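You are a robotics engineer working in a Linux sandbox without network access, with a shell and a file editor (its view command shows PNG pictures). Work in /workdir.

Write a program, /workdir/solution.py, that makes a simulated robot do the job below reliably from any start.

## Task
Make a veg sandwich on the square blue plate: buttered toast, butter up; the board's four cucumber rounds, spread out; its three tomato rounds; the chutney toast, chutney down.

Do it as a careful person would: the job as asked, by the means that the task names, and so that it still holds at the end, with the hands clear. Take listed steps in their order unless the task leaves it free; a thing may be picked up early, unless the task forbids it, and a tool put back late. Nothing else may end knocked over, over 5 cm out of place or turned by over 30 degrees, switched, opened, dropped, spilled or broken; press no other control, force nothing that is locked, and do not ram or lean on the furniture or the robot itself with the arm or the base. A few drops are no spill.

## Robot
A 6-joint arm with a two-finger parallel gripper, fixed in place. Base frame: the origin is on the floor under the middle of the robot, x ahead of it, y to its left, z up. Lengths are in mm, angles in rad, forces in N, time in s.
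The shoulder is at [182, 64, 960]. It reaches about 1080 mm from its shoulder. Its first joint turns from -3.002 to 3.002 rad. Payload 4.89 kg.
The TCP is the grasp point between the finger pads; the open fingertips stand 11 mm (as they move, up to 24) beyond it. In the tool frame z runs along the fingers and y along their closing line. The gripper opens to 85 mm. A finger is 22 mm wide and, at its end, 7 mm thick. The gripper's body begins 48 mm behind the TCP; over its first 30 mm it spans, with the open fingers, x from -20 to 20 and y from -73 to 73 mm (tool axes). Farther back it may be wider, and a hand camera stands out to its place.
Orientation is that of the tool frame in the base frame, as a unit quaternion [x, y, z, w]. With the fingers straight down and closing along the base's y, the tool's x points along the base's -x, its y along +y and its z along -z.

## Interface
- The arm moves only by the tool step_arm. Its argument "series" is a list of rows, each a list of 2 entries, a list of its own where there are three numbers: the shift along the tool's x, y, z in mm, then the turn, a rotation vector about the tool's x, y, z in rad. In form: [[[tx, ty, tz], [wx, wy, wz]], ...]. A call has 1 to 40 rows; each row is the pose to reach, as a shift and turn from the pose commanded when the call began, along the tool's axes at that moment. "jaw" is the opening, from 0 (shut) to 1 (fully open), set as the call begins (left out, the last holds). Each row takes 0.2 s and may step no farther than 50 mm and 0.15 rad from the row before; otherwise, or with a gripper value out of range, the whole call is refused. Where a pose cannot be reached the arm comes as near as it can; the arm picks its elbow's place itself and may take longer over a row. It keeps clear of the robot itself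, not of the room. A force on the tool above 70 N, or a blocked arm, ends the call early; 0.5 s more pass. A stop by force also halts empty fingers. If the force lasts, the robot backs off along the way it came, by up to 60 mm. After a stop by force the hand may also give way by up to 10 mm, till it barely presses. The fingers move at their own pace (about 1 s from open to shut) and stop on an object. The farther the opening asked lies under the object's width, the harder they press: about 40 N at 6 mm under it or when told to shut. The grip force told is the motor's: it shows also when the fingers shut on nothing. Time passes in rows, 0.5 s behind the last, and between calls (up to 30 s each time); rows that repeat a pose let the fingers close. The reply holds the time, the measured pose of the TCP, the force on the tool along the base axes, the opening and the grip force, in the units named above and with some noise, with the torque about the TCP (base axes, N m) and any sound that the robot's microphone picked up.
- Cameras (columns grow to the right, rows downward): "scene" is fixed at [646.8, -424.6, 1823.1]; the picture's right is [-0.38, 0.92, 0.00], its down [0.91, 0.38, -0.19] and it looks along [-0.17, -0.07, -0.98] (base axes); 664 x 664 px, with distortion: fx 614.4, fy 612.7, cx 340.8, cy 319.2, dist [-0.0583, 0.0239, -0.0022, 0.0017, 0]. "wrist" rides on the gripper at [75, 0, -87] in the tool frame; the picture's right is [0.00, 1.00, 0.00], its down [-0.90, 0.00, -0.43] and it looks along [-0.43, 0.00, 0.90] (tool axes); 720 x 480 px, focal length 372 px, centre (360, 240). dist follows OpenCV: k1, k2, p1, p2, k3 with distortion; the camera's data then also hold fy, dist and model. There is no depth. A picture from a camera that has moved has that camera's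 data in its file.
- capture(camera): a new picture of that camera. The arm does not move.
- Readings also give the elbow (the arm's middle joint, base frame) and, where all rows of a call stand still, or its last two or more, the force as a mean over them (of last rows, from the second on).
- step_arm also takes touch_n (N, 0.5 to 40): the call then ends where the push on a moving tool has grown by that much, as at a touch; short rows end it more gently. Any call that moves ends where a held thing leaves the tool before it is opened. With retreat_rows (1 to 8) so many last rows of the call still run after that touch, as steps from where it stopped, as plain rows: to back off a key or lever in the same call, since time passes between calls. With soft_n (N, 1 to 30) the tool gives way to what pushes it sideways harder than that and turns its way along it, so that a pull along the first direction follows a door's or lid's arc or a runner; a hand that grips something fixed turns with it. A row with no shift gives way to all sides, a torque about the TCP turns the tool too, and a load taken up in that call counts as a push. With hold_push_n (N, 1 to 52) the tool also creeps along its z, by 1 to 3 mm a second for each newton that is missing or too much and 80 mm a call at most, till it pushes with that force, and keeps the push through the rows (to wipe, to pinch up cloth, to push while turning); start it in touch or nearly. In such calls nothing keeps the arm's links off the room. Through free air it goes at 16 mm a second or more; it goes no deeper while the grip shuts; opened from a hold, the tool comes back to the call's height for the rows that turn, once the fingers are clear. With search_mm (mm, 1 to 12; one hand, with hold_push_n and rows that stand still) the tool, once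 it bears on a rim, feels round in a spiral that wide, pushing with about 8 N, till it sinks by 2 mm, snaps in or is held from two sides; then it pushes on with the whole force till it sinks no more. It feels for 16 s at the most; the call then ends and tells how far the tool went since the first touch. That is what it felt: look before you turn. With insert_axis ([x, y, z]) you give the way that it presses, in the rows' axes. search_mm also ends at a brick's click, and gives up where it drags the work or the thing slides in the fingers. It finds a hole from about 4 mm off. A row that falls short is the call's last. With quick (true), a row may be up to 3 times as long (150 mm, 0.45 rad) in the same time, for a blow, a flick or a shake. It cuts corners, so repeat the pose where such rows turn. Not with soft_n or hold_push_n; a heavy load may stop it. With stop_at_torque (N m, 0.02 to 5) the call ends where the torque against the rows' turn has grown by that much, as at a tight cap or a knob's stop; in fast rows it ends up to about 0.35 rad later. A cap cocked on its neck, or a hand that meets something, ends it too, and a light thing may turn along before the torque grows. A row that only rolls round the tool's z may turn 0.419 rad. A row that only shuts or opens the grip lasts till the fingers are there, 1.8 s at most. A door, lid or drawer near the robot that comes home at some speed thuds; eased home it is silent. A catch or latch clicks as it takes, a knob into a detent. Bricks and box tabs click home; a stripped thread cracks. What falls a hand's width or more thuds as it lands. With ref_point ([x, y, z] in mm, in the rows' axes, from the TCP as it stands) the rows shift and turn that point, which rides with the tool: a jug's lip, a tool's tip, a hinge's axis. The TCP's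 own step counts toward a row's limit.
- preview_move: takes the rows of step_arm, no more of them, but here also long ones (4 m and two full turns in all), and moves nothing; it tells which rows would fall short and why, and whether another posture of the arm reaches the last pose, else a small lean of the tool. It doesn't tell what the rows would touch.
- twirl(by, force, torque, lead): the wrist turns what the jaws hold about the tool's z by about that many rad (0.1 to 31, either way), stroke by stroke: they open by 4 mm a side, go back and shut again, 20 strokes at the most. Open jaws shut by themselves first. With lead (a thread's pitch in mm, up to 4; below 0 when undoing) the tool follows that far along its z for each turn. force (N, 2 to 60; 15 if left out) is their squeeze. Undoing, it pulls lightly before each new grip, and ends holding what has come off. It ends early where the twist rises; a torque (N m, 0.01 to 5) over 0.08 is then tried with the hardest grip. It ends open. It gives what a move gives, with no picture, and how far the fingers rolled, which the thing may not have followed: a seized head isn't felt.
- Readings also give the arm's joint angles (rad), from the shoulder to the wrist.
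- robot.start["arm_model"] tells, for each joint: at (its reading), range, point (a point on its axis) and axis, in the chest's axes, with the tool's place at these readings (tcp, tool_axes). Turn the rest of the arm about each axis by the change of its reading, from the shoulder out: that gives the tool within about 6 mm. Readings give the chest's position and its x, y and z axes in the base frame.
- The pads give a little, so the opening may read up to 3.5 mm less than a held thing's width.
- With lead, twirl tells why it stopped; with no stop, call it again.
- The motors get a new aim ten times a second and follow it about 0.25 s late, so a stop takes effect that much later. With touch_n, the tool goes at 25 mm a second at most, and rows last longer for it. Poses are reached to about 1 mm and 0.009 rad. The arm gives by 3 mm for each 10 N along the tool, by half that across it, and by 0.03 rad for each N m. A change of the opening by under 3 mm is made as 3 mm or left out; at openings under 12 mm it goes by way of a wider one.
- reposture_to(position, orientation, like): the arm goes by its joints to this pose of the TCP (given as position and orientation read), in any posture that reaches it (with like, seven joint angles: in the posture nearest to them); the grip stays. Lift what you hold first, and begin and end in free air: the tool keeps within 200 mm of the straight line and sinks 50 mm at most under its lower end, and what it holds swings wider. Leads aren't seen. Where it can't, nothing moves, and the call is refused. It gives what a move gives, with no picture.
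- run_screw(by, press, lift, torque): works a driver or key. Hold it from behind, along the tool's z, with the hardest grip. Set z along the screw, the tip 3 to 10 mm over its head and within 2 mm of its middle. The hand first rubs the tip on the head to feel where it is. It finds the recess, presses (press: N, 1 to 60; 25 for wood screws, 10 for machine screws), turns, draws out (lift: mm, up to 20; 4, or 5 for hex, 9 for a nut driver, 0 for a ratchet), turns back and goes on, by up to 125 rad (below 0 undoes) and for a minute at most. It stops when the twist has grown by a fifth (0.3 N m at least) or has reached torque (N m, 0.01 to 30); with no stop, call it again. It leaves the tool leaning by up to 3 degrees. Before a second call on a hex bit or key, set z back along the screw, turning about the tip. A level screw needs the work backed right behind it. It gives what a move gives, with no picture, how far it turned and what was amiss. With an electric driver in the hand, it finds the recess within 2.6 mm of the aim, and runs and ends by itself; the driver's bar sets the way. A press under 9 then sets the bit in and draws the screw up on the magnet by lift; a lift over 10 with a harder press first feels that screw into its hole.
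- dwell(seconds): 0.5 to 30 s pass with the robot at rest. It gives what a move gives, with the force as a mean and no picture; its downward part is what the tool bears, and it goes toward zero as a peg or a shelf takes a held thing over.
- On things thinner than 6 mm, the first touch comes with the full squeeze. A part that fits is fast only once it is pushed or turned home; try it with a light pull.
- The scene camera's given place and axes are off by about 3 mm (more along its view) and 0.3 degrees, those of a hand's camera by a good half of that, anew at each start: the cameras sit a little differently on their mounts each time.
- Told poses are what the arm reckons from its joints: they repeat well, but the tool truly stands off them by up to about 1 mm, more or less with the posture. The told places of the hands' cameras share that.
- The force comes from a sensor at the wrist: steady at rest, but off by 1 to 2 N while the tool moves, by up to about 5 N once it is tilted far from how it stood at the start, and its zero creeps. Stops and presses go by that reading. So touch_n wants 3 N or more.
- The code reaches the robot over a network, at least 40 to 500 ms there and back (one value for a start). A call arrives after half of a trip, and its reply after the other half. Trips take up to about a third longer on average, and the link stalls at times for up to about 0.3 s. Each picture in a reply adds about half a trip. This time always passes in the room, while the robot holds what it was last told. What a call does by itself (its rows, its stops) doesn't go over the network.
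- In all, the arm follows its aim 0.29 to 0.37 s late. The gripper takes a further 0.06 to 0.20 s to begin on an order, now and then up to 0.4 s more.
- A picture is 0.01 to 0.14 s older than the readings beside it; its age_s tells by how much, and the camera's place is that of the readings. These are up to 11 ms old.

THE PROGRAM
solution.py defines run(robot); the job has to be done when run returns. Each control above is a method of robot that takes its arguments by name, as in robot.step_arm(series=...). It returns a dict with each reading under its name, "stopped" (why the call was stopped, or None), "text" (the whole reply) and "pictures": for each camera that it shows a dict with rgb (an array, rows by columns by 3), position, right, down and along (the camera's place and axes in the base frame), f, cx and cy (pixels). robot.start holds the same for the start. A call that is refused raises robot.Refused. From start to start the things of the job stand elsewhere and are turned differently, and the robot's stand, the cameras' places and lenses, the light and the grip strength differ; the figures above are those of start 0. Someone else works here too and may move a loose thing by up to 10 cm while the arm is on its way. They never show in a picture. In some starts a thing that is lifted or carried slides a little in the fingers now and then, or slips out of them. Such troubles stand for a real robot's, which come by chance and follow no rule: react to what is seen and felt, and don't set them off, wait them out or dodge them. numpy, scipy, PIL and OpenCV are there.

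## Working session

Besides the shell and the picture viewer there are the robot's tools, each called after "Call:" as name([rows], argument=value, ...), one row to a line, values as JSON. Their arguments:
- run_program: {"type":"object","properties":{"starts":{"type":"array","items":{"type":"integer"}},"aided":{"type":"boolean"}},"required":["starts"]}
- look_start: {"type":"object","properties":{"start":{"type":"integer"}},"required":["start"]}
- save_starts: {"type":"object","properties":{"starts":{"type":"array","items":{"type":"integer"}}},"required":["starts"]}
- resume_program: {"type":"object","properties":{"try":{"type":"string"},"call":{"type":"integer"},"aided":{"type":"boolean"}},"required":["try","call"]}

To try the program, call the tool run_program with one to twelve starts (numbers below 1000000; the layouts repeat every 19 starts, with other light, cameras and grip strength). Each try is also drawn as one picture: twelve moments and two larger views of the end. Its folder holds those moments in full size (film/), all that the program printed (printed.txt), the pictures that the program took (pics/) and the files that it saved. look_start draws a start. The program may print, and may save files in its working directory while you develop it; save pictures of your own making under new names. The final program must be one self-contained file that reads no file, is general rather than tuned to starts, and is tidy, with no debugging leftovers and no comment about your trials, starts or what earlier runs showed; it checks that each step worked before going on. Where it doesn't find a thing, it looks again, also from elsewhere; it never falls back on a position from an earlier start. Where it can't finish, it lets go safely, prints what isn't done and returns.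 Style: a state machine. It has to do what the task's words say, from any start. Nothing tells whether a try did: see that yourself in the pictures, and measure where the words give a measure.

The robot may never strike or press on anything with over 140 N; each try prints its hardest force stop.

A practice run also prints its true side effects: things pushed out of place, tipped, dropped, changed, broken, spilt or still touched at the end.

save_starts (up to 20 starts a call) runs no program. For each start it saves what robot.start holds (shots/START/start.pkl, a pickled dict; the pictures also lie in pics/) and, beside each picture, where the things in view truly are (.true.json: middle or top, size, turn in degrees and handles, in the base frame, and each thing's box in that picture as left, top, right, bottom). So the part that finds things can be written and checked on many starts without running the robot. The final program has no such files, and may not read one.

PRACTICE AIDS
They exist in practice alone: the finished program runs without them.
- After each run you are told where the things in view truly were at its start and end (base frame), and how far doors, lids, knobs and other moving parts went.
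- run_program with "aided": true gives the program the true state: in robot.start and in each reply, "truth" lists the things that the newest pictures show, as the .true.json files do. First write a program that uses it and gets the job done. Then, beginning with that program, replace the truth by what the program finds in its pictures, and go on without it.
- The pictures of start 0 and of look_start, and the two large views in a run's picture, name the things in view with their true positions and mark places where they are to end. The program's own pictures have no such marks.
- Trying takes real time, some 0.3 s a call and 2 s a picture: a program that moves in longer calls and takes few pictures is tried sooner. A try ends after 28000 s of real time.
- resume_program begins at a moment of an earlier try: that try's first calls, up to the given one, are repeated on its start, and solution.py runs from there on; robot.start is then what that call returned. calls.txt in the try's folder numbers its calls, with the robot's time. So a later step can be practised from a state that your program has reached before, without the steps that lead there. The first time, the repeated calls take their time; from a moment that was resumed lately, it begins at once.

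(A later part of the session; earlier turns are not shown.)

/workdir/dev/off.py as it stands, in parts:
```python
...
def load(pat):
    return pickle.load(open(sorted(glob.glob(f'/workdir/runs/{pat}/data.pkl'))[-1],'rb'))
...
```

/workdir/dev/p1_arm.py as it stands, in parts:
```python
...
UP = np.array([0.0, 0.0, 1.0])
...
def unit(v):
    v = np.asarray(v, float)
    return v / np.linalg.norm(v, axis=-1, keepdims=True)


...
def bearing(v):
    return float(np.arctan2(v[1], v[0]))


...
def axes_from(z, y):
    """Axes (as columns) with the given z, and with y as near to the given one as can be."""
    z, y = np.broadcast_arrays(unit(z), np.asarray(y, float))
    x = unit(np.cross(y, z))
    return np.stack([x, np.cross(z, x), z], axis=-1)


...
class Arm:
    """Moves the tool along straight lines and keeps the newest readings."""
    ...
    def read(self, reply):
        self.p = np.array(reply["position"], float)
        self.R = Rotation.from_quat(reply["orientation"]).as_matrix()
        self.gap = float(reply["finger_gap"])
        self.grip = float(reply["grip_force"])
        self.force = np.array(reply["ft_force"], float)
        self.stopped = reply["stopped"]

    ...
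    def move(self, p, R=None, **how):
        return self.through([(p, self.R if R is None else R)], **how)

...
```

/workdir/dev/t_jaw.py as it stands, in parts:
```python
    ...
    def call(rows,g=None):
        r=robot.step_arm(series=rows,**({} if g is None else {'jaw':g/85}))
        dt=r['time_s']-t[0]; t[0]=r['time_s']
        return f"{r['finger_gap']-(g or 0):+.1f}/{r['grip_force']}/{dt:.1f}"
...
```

Call:
run_program(starts=[22], aided=true)

```text
start 22: the program ran to its end; ended at 219 s after 95 calls; force stops 0; side effects: sw cucumber0 broken; sw cucumber1 broken; sw cucumber2 broken; sw tomato0 broken; sw tomato2 broken; picture: runs/012_start22/film.png
truly, at the start (base frame, mm): buttered toast middle [118.0, -464.0, 816.0], turned 176.0 degrees; cucumber round middle [729.0, -430.0, 775.0], turned -128.0 degrees; cucumber round middle [542.0, -550.0, 775.0], turned 63.0 degrees; cucumber round middle [537.0, -431.0, 775.0], turned 10.0 degrees; cucumber round middle [446.0, -458.0, 774.0], turned 171.0 degrees; tomato round middle [642.0, -534.0, 776.0], turned 163.0 degrees; tomato round middle [418.0, -545.0, 764.0], turned 170.0 degrees; tomato round middle [736.0, -574.0, 776.0], turned 88.0 degrees; chutney toast middle [114.0, -520.0, 816.0], turned 176.0 degrees; square blue plate middle [296.0, -468.0, 764.0], turned 2.0 degrees; pale wooden board middle [595.0, -495.0, 766.0], turned 180.0 degrees
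truly, at the end (base frame, mm): buttered toast middle [118.0, -464.0, 816.0], turned 176.0 degrees; cucumber round middle [716.0, -423.0, 775.0], turned 51.0 degrees; cucumber round middle [531.0, -544.0, 775.0], turned -145.0 degrees; cucumber round middle [525.0, -429.0, 775.0], turned 162.0 degrees; cucumber round middle [421.0, -452.0, 770.0], turned 173.0 degrees; tomato round middle [630.0, -520.0, 776.0], turned -52.0 degrees; tomato round middle [415.0, -544.0, 764.0], turned 171.0 degrees; tomato round middle [750.0, -577.0, 764.0], turned 112.0 degrees; chutney toast middle [114.0, -520.0, 816.0], turned 176.0 degrees; square blue plate middle [296.0, -468.0, 764.0], turned 2.0 degrees; brass bowl middle [823.0, -550.0, 780.0], turned 180.0 degrees; small steel dip bowl middle [850.0, -662.0, 778.0], turned 0.0 degrees; steel bowl of green chutney middle [600.0, -672.0, 782.0], turned 0.0 degrees; sugar pot middle [845.0, -440.0, 781.0], turned -180.0 degrees; pale wooden board middle [581.0, -487.0, 766.0], turned -180.0 degrees; brass tumbler middle [936.0, -440.0, 797.0], turned -180.0 degrees
```

```bash
cd /workdir; for d in $(ls -d runs/* | tail -1); do cat $d/jaw.txt; echo; done
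```

```text
cuc [41.0, 41.0] w=41.0 z0=792.9
   0.6/0.1 dz 4.8 dt 5.4 mean force: [0.3, -0.29, 0.08] fingers rolled: -0.105 strokes: 1
   2.2/0.1 dz 4.1 dt 6.3 mean force: [0.04, -0.22, 0.16] fingers rolled: -0.593 strokes: 1
   15.4/40.6 dz 9.5 dt 9.0 fingers rolled: -2.443 strokes: 2 stopped: it has come off its thread and is still held
cuc [41.0, 41.0] w=41.0 z0=793.0
   6.2/0.1 dz 3.6 dt 5.5 mean force: [0.17, -0.23, 0.55] fingers rolled: -0.105 strokes: 1
   6.2/0.1 dz 4.0 dt 6.4 mean force: [0.18, -0.17, 0.22] fingers rolled: -0.593 strokes: 1
   18.2/40.6 dz 9.5 dt 9.0 fingers rolled: -2.443 strokes: 2 stopped: it has come off its thread and is still held
cuc [40.0, 42.0] w=40.8 z0=793.2
   -0.0/0.0 dz 4.4 dt 5.4 mean force: [0.12, -0.14, 0.07] fingers rolled: -0.105 strokes: 1
   6.8/0.1 dz 4.0 dt 6.3 mean force: [0.19, -0.31, 0.66] fingers rolled: -0.593 strokes: 1
   18.0/41.5 dz 8.2 dt 9.0 fingers rolled: -2.443 strokes: 2 stopped: it has come off its thread and is still held
tom [43.0, 45.0] w=44.6 z0=792.5
   15.0/0.0 dz 4.8 dt 5.9 mean force: [-0.18, -0.06, 0.26] fingers rolled: -0.105 strokes: 1
   15.0/0.0 dz 3.9 dt 6.3 mean force: [0.18, 0.03, 0.48] fingers rolled: -0.593 strokes: 1
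   24.6/40.8 dz 8.9 dt 9.0 fingers rolled: -2.443 strokes: 2 stopped: it has come off its thread and is still held
tom [45.0, 43.0] w=44.2 z0=789.0
   14.6/0.0 dz 5.2 dt 5.4 mean force: [0.04, 0.15, 0.88] fingers rolled: -0.105 strokes: 1
   15.8/0.1 dz 4.5 dt 6.4 mean force: [0.01, -0.22, 0.13] fingers rolled: -0.593 strokes: 1
   44.2/33.0 dz 3.2 dt 15.0 mean force: [-0.28, -0.07, 0.49] fingers rolled: 0.0 strokes: 1 stopped: the grip shut on nothing
```

```bash
cd /workdir
cat > dev/t_jaw2.py <<'EOF'
def run(robot):
    arm=Arm(robot); log=[]
    T=robot.start['truth']
    Z=[[0,0,0],[0,0,0]]
    def jaw(g,rows=[Z]):
        arm.asked=g
        r=robot.step_arm(series=rows,jaw=g/85); arm.read(r); return r
    ts=[t for t in T if 'round' in t['name'] and t['tilt']==0 and t['centre'][2]>770]
    for t in ts:
        c=np.array(t['centre']); y=unit(np.cross(UP,c-arm.kin.base)); a=bearing(y)-np.radians(t['yaw'])
        w=np.hypot(t['size'][0]*np.cos(a),t['size'][1]*np.sin(a))
        R=axes_from(-UP,y); p=c+UP*(-t['size'][2]/2+22.0)
        arm.move(p+UP*60,R,gap=w+9); arm.move(p+UP*6,R); arm.move(p+UP*1.5,R); p0=arm.p
        o=f'{t["name"][:3]} {t["size"][:2]} w={w:.1f} z0={p0[2]}'
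        s=-0.5; done=False
        while not done and s<5:
            rs=[]; ts_=[]
            for k in range(14):
                r=jaw(w-s); rs.append((w-r['finger_gap'],r['grip_force'])); jaw(w-s+5)
                if r['grip_force']>10 or (s>1.5 and r['grip_force']<0.25 and peak>1.2): done=True; break
                if k==1 and max(x[1] for x in rs)<0.5: break
            f=np.array(rs); peak=np.median(f[:,1]) if not done else 0
            o+=f'\n   s={s:.2f} n={len(rs)} g {f[:,0].min():.1f}..{f[:,0].max():.1f} F {f[:,1].min()} {np.median(f[:,1]):.1f} {f[:,1].max()}'+(' SPIKE' if done else '')
            s+=0.5
        jaw(w+9); arm.move(p+UP*80,R); log.append(o)
    open('jaw.txt','w').write('\n'.join(log))
EOF
cat dev/p1_arm.py dev/t_jaw2.py > solution.py
```

```text
(no output)
```

Call:
run_program(starts=[22,12], aided=true)

```text
start 22: the program ran to its end; ended at 621 s after 579 calls; force stops 0; side effects: sw cucumber1 broken; sw tomato0 broken; sw tomato2 broken; picture: runs/013_start22/film.png
truly, at the start (base frame, mm): buttered toast middle [118.0, -464.0, 816.0], turned 176.0 degrees; cucumber round middle [729.0, -430.0, 775.0], turned -128.0 degrees; cucumber round middle [542.0, -550.0, 775.0], turned 63.0 degrees; cucumber round middle [537.0, -431.0, 775.0], turned 10.0 degrees; cucumber round middle [446.0, -458.0, 774.0], turned 171.0 degrees; tomato round middle [642.0, -534.0, 776.0], turned 163.0 degrees; tomato round middle [418.0, -545.0, 764.0], turned 170.0 degrees; tomato round middle [736.0, -574.0, 776.0], turned 88.0 degrees; chutney toast middle [114.0, -520.0, 816.0], turned 176.0 degrees; square blue plate middle [296.0, -468.0, 764.0], turned 2.0 degrees; pale wooden board middle [595.0, -495.0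, 766.0], turned 180.0 degrees
truly, at the end (base frame, mm): buttered toast middle [118.0, -464.0, 816.0], turned 176.0 degrees; cucumber round middle [729.0, -430.0, 775.0], turned -129.0 degrees; cucumber round middle [542.0, -550.0, 775.0], turned 64.0 degrees; cucumber round middle [537.0, -430.0, 775.0], turned 11.0 degrees; cucumber round middle [444.0, -458.0, 773.0], turned 172.0 degrees; tomato round middle [642.0, -533.0, 776.0], turned 163.0 degrees; tomato round middle [418.0, -545.0, 764.0], turned 170.0 degrees; tomato round middle [736.0, -574.0, 776.0], turned 88.0 degrees; chutney toast middle [114.0, -520.0, 816.0], turned 176.0 degrees; square blue plate middle [296.0, -468.0, 764.0], turned 2.0 degrees; brass bowl middle [823.0, -550.0, 780.0], turned 180.0 degrees; small steel dip bowl middle [850.0, -662.0, 778.0], turned 0.0 degrees; steel bowl of green chutney middle [600.0, -672.0, 782.0], turned 0.0 degrees; pale wooden board middle [595.0, -495.0, 766.0], turned 180.0 degrees; sugar pot middle [845.0, -440.0, 781.0], turned -180.0 degrees; brass tumbler middle [936.0, -440.0, 797.0], turned -180.0 degrees

start 12: the program ran to its end; ended at 775 s after 546 calls; force stops 0; side effects: sw tomato0 broken; sw tomato1 broken; sw tomato2 broken; picture: runs/013_start12/film.png
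truly, at the start (base frame, mm): buttered toast middle [166.0, -509.0, 816.0], turned -170.0 degrees; cucumber round middle [681.0, -413.0, 763.0], turned 137.0 degrees; cucumber round middle [588.0, -475.0, 775.0], turned -62.0 degrees; cucumber round middle [819.0, -456.0, 763.0], turned 168.0 degrees; cucumber round middle [285.0, -468.0, 769.0], turned -69.0 degrees; tomato round middle [744.0, -577.0, 776.0], turned 80.0 degrees; tomato round middle [645.0, -582.0, 776.0], turned -84.0 degrees; tomato round middle [565.0, -601.0, 776.0], turned -24.0 degrees; chutney toast middle [176.0, -564.0, 816.0], turned -170.0 degrees; square blue plate middle [363.0, -558.0, 764.0], turned 179.0 degrees; pale wooden board middle [645.0, -545.0, 766.0], turned 180.0 degrees; sugar pot middle [895.0, -490.0, 781.0], turned -180.0 degrees
truly, at the end (base frame, mm): buttered toast middle [166.0, -509.0, 816.0], turned -170.0 degrees; cucumber round middle [588.0, -474.0, 775.0], turned -62.0 degrees; cucumber round middle [819.0, -456.0, 763.0], turned 168.0 degrees; cucumber round middle [285.0, -468.0, 769.0], turned -69.0 degrees; tomato round middle [744.0, -577.0, 776.0], turned 78.0 degrees; tomato round middle [644.0, -581.0, 776.0], turned -86.0 degrees; tomato round middle [565.0, -600.0, 776.0], turned -24.0 degrees; chutney toast middle [176.0, -564.0, 816.0], turned -170.0 degrees; square blue plate middle [363.0, -558.0, 764.0], turned 179.0 degrees; pale wooden board middle [645.0, -545.0, 766.0], turned 180.0 degrees; steel bowl of green chutney middle [650.0, -722.0, 782.0], turned 0.0 degrees; block of soft butter middle [489.0, -765.0, 777.0]; steel butter dish middle [490.0, -765.0, 767.0], turned 0.0 degrees; brass bowl middle [873.0, -600.0, 780.0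], turned 180.0 degrees; bread slice middle [282.0, -788.0, 786.0]; bread slice middle [280.0, -791.0, 773.0]
```

```bash
cd /workdir; for d in $(ls -d runs/* | tail -2); do cat $d/jaw.txt; echo; done
```

```text
cuc [41.0, 41.0] w=41.0 z0=795.7
   s=-0.50 n=2 g -0.3..-0.3 F 0.0 0.0 0.0
   s=0.00 n=2 g -0.3..-0.3 F 0.0 0.0 0.0
   s=0.50 n=14 g 0.0..0.4 F 0.0 0.1 0.6
   s=1.00 n=14 g 0.0..0.8 F 0.2 0.6 1.4
   s=1.50 n=14 g 0.4..0.8 F 0.5 1.6 2.2
   s=2.00 n=2 g 0.8..1.6 F 0.1 1.2 2.4 SPIKE
tom [43.0, 45.0] w=43.5 z0=795.8
   s=-0.50 n=2 g -1.0..-1.0 F 0.0 0.0 0.0
   s=0.00 n=2 g 0.2..0.2 F 0.1 0.1 0.1
   s=0.50 n=2 g 0.2..0.2 F 0.0 0.1 0.2
   s=1.00 n=14 g 0.6..0.6 F 0.0 0.1 0.9
   s=1.50 n=14 g 0.6..1.4 F 0.0 0.9 1.5
   s=2.00 n=14 g 1.0..1.8 F 0.5 0.8 1.2
   s=2.50 n=14 g 1.8..3.3 F 0.0 1.2 4.3
   s=3.00 n=1 g 2.9..2.9 F 0.1 0.1 0.1 SPIKE
tom [44.0, 44.0] w=44.0 z0=795.5
   s=-0.50 n=2 g -0.5..-0.5 F 0.0 0.1 0.1
   s=0.00 n=2 g -0.5..-0.5 F 0.0 0.1 0.1
   s=0.50 n=2 g 0.7..0.7 F 0.0 0.0 0.0
   s=1.00 n=2 g 0.7..0.7 F 0.0 0.1 0.1
   s=1.50 n=14 g 1.1..1.5 F 0.0 0.1 0.9
   s=2.00 n=14 g 1.1..1.9 F 0.2 0.8 1.3
   s=2.50 n=14 g 1.5..3.4 F 0.5 1.1 3.2
   s=3.00 n=2 g 2.7..2.7 F 0.0 0.0 0.0
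   s=3.50 n=2 g 3.8..3.8 F 0.0 0.1 0.1
   s=4.00 n=2 g 3.8..3.8 F 0.1 0.1 0.1
   s=4.50 n=2 g 3.8..3.8 F 0.0 0.1 0.1
tom [45.0, 43.0] w=43.4 z0=795.2
   s=-0.50 n=2 g -0.7..-0.7 F 0.0 0.1 0.2
   s=0.00 n=2 g 0.1..0.1 F 0.0 0.0 0.0
   s=0.50 n=2 g 0.1..0.1 F 0.0 0.0 0.0
   s=1.00 n=14 g 0.5..0.9 F 0.0 0.1 0.6
   s=1.50 n=14 g 0.9..1.3 F 0.1 0.6 1.5
   s=2.00 n=14 g 0.9..1.7 F 0.2 0.9 1.7
   s=2.50 n=14 g 2.1..3.2 F 0.0 0.1 3.7
   s=3.00 n=2 g 2.8..2.8 F 0.0 0.1 0.2
   s=3.50 n=2 g 2.8..2.8 F 0.0 0.1 0.1
   s=4.00 n=14 g 3.6..3.6 F 0.0 0.1 1.0
   s=4.50 n=14 g 3.6..4.8 F 0.0 0.9 1.2
cuc [41.0, 41.0] w=41.0 z0=795.2
   s=-0.50 n=2 g -0.2..-0.2 F 0.0 0.1 0.1
   s=0.00 n=2 g -0.2..-0.2 F 0.1 0.1 0.1
   s=0.50 n=14 g -0.2..0.2 F 0.0 0.6 1.6
   s=1.00 n=14 g 0.2..1.4 F 0.3 1.4 5.2
   s=1.50 n=3 g 0.6..2.6 F 2.2 3.1 19.0 SPIKE
cuc [41.0, 41.0] w=41.0 z0=794.7
   s=-0.50 n=2 g -0.6..-0.6 F 0.0 0.0 0.0
   s=0.00 n=2 g -0.6..-0.6 F 0.1 0.1 0.1
   s=0.50 n=2 g 0.6..0.6 F 0.0 0.1 0.1
   s=1.00 n=2 g 0.6..0.6 F 0.0 0.1 0.1
   s=1.50 n=14 g 1.0..1.4 F 0.0 0.1 0.8
   s=2.00 n=14 g 1.0..1.8 F 0.5 0.9 1.7
   s=2.50 n=14 g 2.2..2.6 F 0.0 0.1 0.5
   s=3.00 n=14 g 2.6..3.0 F 0.0 0.2 1.1
   s=3.50 n=14 g 2.6..3.0 F 0.3 1.2 1.9
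   s=4.00 n=1 g 5.4..5.4 F 26.0 26.0 26.0 SPIKE
cuc [40.0, 42.0] w=40.8 z0=795.0
   s=-0.50 n=2 g -0.0..-0.0 F 0.0 0.1 0.1
   s=0.00 n=2 g -0.0..-0.0 F 0.0 0.1 0.1
   s=0.50 n=2 g 0.4..0.8 F 0.2 0.2 0.2
   s=1.00 n=2 g 0.4..0.4 F 0.1 0.2 0.3
   s=1.50 n=14 g 0.8..1.2 F 0.5 1.0 2.4
   s=2.00 n=1 g 5.2..5.2 F 22.6 22.6 22.6 SPIKE
tom [43.0, 45.0] w=44.6 z0=795.3
   s=-0.50 n=2 g -1.0..-1.0 F 0.0 0.1 0.1
   s=0.00 n=2 g -0.2..-0.2 F 0.0 0.0 0.0
   s=0.50 n=14 g -0.2..0.6 F 0.0 0.5 1.5
   s=1.00 n=14 g 0.2..1.0 F 0.3 0.6 1.3
   s=1.50 n=14 g 1.0..2.2 F 0.0 0.1 3.8
   s=2.00 n=2 g 1.8..1.8 F 0.0 0.1 0.1
   s=2.50 n=2 g 1.8..1.8 F 0.1 0.1 0.1
   s=3.00 n=2 g 3.0..3.0 F 0.0 0.1 0.2
   s=3.50 n=2 g 3.0..3.0 F 0.0 0.0 0.0
   s=4.00 n=14 g 3.4..3.8 F 0.0 0.1 0.6
   s=4.50 n=14 g 3.8..4.6 F 0.1 0.8 1.4
tom [45.0, 43.0] w=44.2 z0=794.9
   s=-0.50 n=2 g -1.0..-1.0 F 0.1 0.1 0.1
   s=0.00 n=2 g -0.2..-0.2 F 0.0 0.1 0.1
   s=0.50 n=14 g -0.2..0.6 F 0.1 0.6 0.9
   s=1.00 n=14 g 0.2..1.0 F 0.1 0.9 1.5
   s=1.50 n=2 g 1.4..1.4 F 0.0 0.0 0.0
   s=2.00 n=2 g 2.2..2.2 F 0.0 0.0 0.0
   s=2.50 n=2 g 2.2..2.2 F 0.1 0.1 0.1
   s=3.00 n=2 g 3.4..3.4 F 0.1 0.1 0.1
   s=3.50 n=2 g 3.4..3.4 F 0.0 0.1 0.1
   s=4.00 n=2 g 3.8..3.8 F 0.4 0.4 0.4
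   s=4.50 n=14 g 3.8..4.2 F 0.3 0.8 1.4
```

```bash
cd /workdir
cat > dev/t_jaw2.py <<'EOF'
import pickle
def run(robot):
    arm=Arm(robot); log=[]
    T=robot.start['truth']; rng=np.random.default_rng(int(arm.p[0]))
    Z=[[0,0,0],[0,0,0]]
    def jaw(g,rows=[Z]):
        arm.asked=g
        r=robot.step_arm(series=rows,jaw=min(1,g/85)); arm.read(r); return r
    ts=[t for t in T if 'round' in t['name'] and t['tilt']==0 and t['centre'][2]>770]
    for i,t in enumerate(ts):
        c=np.array(t['centre']); y=unit(np.cross(UP,c-arm.kin.base)); a=bearing(y)-np.radians(t['yaw'])
        w=np.hypot(t['size'][0]*np.cos(a),t['size'][1]*np.sin(a))
        R=axes_from(-UP,y); p=c+UP*(-t['size'][2]/2+22.0)
        arm.move(p+UP*60,R,gap=w+9); arm.move(p+UP*6,R); arm.move(p+UP*2,R)
        k=2.2 if 'tom' in t['name'] else 4.0
        for n in range(48):
            stroke=rng.choice([12,22,36]); s=rng.choice([2.5,3.5,4.5,5.5])
            if w<30: break
            g0=jaw(w-s+stroke)['finger_gap']; r=jaw(w-s); g,F=r['finger_gap'],r['grip_force']
            if F>12 and g<w-s+0.5 or F<0.6:
                r2=robot.dwell(seconds=0.5); spike=True
            else: spike=False
            log.append((i,t['name'][:3],n,stroke,s,round(w,1),g0,g,F,spike))
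            if spike: w=w-s-0.3
            else: w=0.6*w+0.4*(g+F/k)
        jaw(w+14); arm.move(p+UP*80,R)
    pickle.dump(log,open('jaw.pkl','wb'))
EOF
cat dev/p1_arm.py dev/t_jaw2.py > solution.py
```

```text
(no output)
```

Call:
run_program(starts=[22,12], aided=true)

```text
start 22: the program ran to its end; ended at 546 s after 370 calls; force stops 0; side effects: sw cucumber0 broken; sw cucumber1 broken; sw cucumber2 broken; sw tomato0 broken; sw tomato2 broken; picture: runs/014_start22/film.png
truly, at the start (base frame, mm): buttered toast middle [118.0, -464.0, 816.0], turned 176.0 degrees; cucumber round middle [729.0, -430.0, 775.0], turned -128.0 degrees; cucumber round middle [542.0, -550.0, 775.0], turned 63.0 degrees; cucumber round middle [537.0, -431.0, 775.0], turned 10.0 degrees; cucumber round middle [446.0, -458.0, 774.0], turned 171.0 degrees; tomato round middle [642.0, -534.0, 776.0], turned 163.0 degrees; tomato round middle [418.0, -545.0, 764.0], turned 170.0 degrees; tomato round middle [736.0, -574.0, 776.0], turned 88.0 degrees; chutney toast middle [114.0, -520.0, 816.0], turned 176.0 degrees; square blue plate middle [296.0, -468.0, 764.0], turned 2.0 degrees; pale wooden board middle [595.0, -495.0, 766.0], turned 180.0 degrees
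truly, at the end (base frame, mm): buttered toast middle [118.0, -464.0, 816.0], turned 176.0 degrees; cucumber round middle [728.0, -429.0, 775.0], turned -130.0 degrees; cucumber round middle [544.0, -550.0, 775.0], turned 61.0 degrees; cucumber round middle [537.0, -430.0, 775.0], turned 13.0 degrees; cucumber round middle [442.0, -458.0, 772.0], turned 172.0 degrees; tomato round middle [642.0, -533.0, 776.0], turned 163.0 degrees; tomato round middle [418.0, -545.0, 764.0], turned 170.0 degrees; tomato round middle [737.0, -575.0, 776.0], turned 88.0 degrees; chutney toast middle [114.0, -520.0, 816.0], turned 176.0 degrees; square blue plate middle [296.0, -468.0, 764.0], turned 2.0 degrees; brass bowl middle [823.0, -550.0, 780.0], turned 180.0 degrees; small steel dip bowl middle [850.0, -662.0, 778.0], turned 0.0 degrees; steel bowl of green chutney middle [600.0, -672.0, 782.0], turned 0.0 degrees; pale wooden board middle [595.0, -495.0, 766.0], turned 180.0 degrees; sugar pot middle [845.0, -440.0, 781.0], turned -180.0 degrees; brass tumbler middle [936.0, -440.0, 797.0], turned -180.0 degrees

start 12: the program ran to its end; ended at 373 s after 215 calls; force stops 0; side effects: sw cucumber1 broken; sw tomato0 broken; sw tomato1 broken; sw tomato2 broken; picture: runs/014_start12/film.png
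truly, at the start (base frame, mm): buttered toast middle [166.0, -509.0, 816.0], turned -170.0 degrees; cucumber round middle [681.0, -413.0, 763.0], turned 137.0 degrees; cucumber round middle [588.0, -475.0, 775.0], turned -62.0 degrees; cucumber round middle [819.0, -456.0, 763.0], turned 168.0 degrees; cucumber round middle [285.0, -468.0, 769.0], turned -69.0 degrees; tomato round middle [744.0, -577.0, 776.0], turned 80.0 degrees; tomato round middle [645.0, -582.0, 776.0], turned -84.0 degrees; tomato round middle [565.0, -601.0, 776.0], turned -24.0 degrees; chutney toast middle [176.0, -564.0, 816.0], turned -170.0 degrees; square blue plate middle [363.0, -558.0, 764.0], turned 179.0 degrees; pale wooden board middle [645.0, -545.0, 766.0], turned 180.0 degrees; sugar pot middle [895.0, -490.0, 781.0], turned -180.0 degrees
truly, at the end (base frame, mm): buttered toast middle [166.0, -509.0, 816.0], turned -170.0 degrees; cucumber round middle [588.0, -475.0, 775.0], turned -63.0 degrees; cucumber round middle [819.0, -456.0, 763.0], turned 168.0 degrees; cucumber round middle [285.0, -468.0, 769.0], turned -69.0 degrees; tomato round middle [744.0, -577.0, 776.0], turned 81.0 degrees; tomato round middle [644.0, -582.0, 776.0], turned -83.0 degrees; tomato round middle [564.0, -601.0, 776.0], turned -25.0 degrees; chutney toast middle [176.0, -564.0, 816.0], turned -170.0 degrees; square blue plate middle [363.0, -558.0, 764.0], turned 179.0 degrees; pale wooden board middle [645.0, -545.0, 766.0], turned 180.0 degrees; steel bowl of green chutney middle [650.0, -722.0, 782.0], turned 0.0 degrees; block of soft butter middle [489.0, -765.0, 777.0]; steel butter dish middle [490.0, -765.0, 767.0], turned 0.0 degrees; brass bowl middle [873.0, -600.0, 780.0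], turned 180.0 degrees; bread slice middle [282.0, -788.0, 786.0]; bread slice middle [280.0, -791.0, 773.0]
```

```bash
cd /workdir; python3 - <<'EOF'
import pickle,glob,numpy as np
L=[]
for d in sorted(glob.glob('runs/014*')):
    l=pickle.load(open(d+'/jaw.pkl','rb')); L+=l
    print(d,[(x[0],x[1],x[2],int(x[3]),float(x[4]),x[8]) for x in l if x[-1]])
for kind in('tom','cuc'):
    for st in (12,22,36):
        o=f'{kind} stroke {st}:'
        for s in (2.5,3.5,4.5,5.5):
            x=[r for r in L if r[1]==kind and r[3]==st and r[4]==s]
            ok=[r[8] for r in x if not r[-1]]
            o+=f'  s{s} {sum(r[-1] for r in x)}/{len(x)} F{np.median(ok) if ok else 0:.1f}'
        print(o)
EOF
```

```text
runs/014_start12 [(0, 'cuc', 19, 22, 3.5, 34.6), (0, 'cuc', 36, 22, 3.5, 34.5), (0, 'cuc', 46, 12, 3.5, 37.1), (1, 'tom', 0, 36, 3.5, 0.0), (1, 'tom', 2, 36, 5.5, 29.2), (1, 'tom', 3, 36, 2.5, 0.1), (2, 'tom', 4, 12, 2.5, 0.0), (2, 'tom', 5, 22, 4.5, 29.9), (2, 'tom', 22, 36, 5.5, 0.5), (3, 'tom', 1, 12, 2.5, 0.0), (3, 'tom', 3, 36, 2.5, 0.0), (3, 'tom', 4, 36, 2.5, 0.5), (3, 'tom', 15, 22, 5.5, 0.1)]
runs/014_start22 [(0, 'cuc', 3, 22, 3.5, 0.1), (0, 'cuc', 10, 36, 2.5, 0.1), (0, 'cuc', 13, 12, 2.5, 20.2), (0, 'cuc', 25, 36, 3.5, 32.8), (1, 'cuc', 8, 12, 3.5, 0.0), (1, 'cuc', 15, 22, 2.5, 0.0), (1, 'cuc', 32, 36, 3.5, 27.2), (2, 'cuc', 11, 12, 2.5, 0.0), (2, 'cuc', 14, 36, 2.5, 32.0), (2, 'cuc', 34, 12, 3.5, 0.1), (3, 'tom', 1, 36, 4.5, 0.0), (3, 'tom', 2, 12, 2.5, 0.0), (3, 'tom', 3, 36, 4.5, 27.1), (3, 'tom', 6, 36, 4.5, 0.0), (4, 'tom', 3, 22, 4.5, 0.1), (4, 'tom', 9, 12, 4.5, 30.6), (4, 'tom', 12, 22, 4.5, 31.5)]
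tom stroke 12:  s2.5 3/5 F1.6  s3.5 0/2 F3.6  s4.5 1/6 F5.0  s5.5 0/3 F5.3
tom stroke 22:  s2.5 0/3 F3.6  s3.5 0/10 F3.7  s4.5 3/5 F5.1  s5.5 1/7 F9.4
tom stroke 36:  s2.5 3/5 F2.6  s3.5 1/4 F4.7  s4.5 3/9 F6.3  s5.5 2/5 F7.0
cuc stroke 12:  s2.5 2/15 F3.9  s3.5 3/22 F5.5  s4.5 0/18 F9.6  s5.5 0/16 F12.1
cuc stroke 22:  s2.5 1/14 F3.8  s3.5 3/15 F5.5  s4.5 0/18 F9.6  s5.5 0/21 F12.5
cuc stroke 36:  s2.5 2/15 F4.1  s3.5 2/15 F6.2  s4.5 0/10 F9.1  s5.5 0/12 F11.1
```

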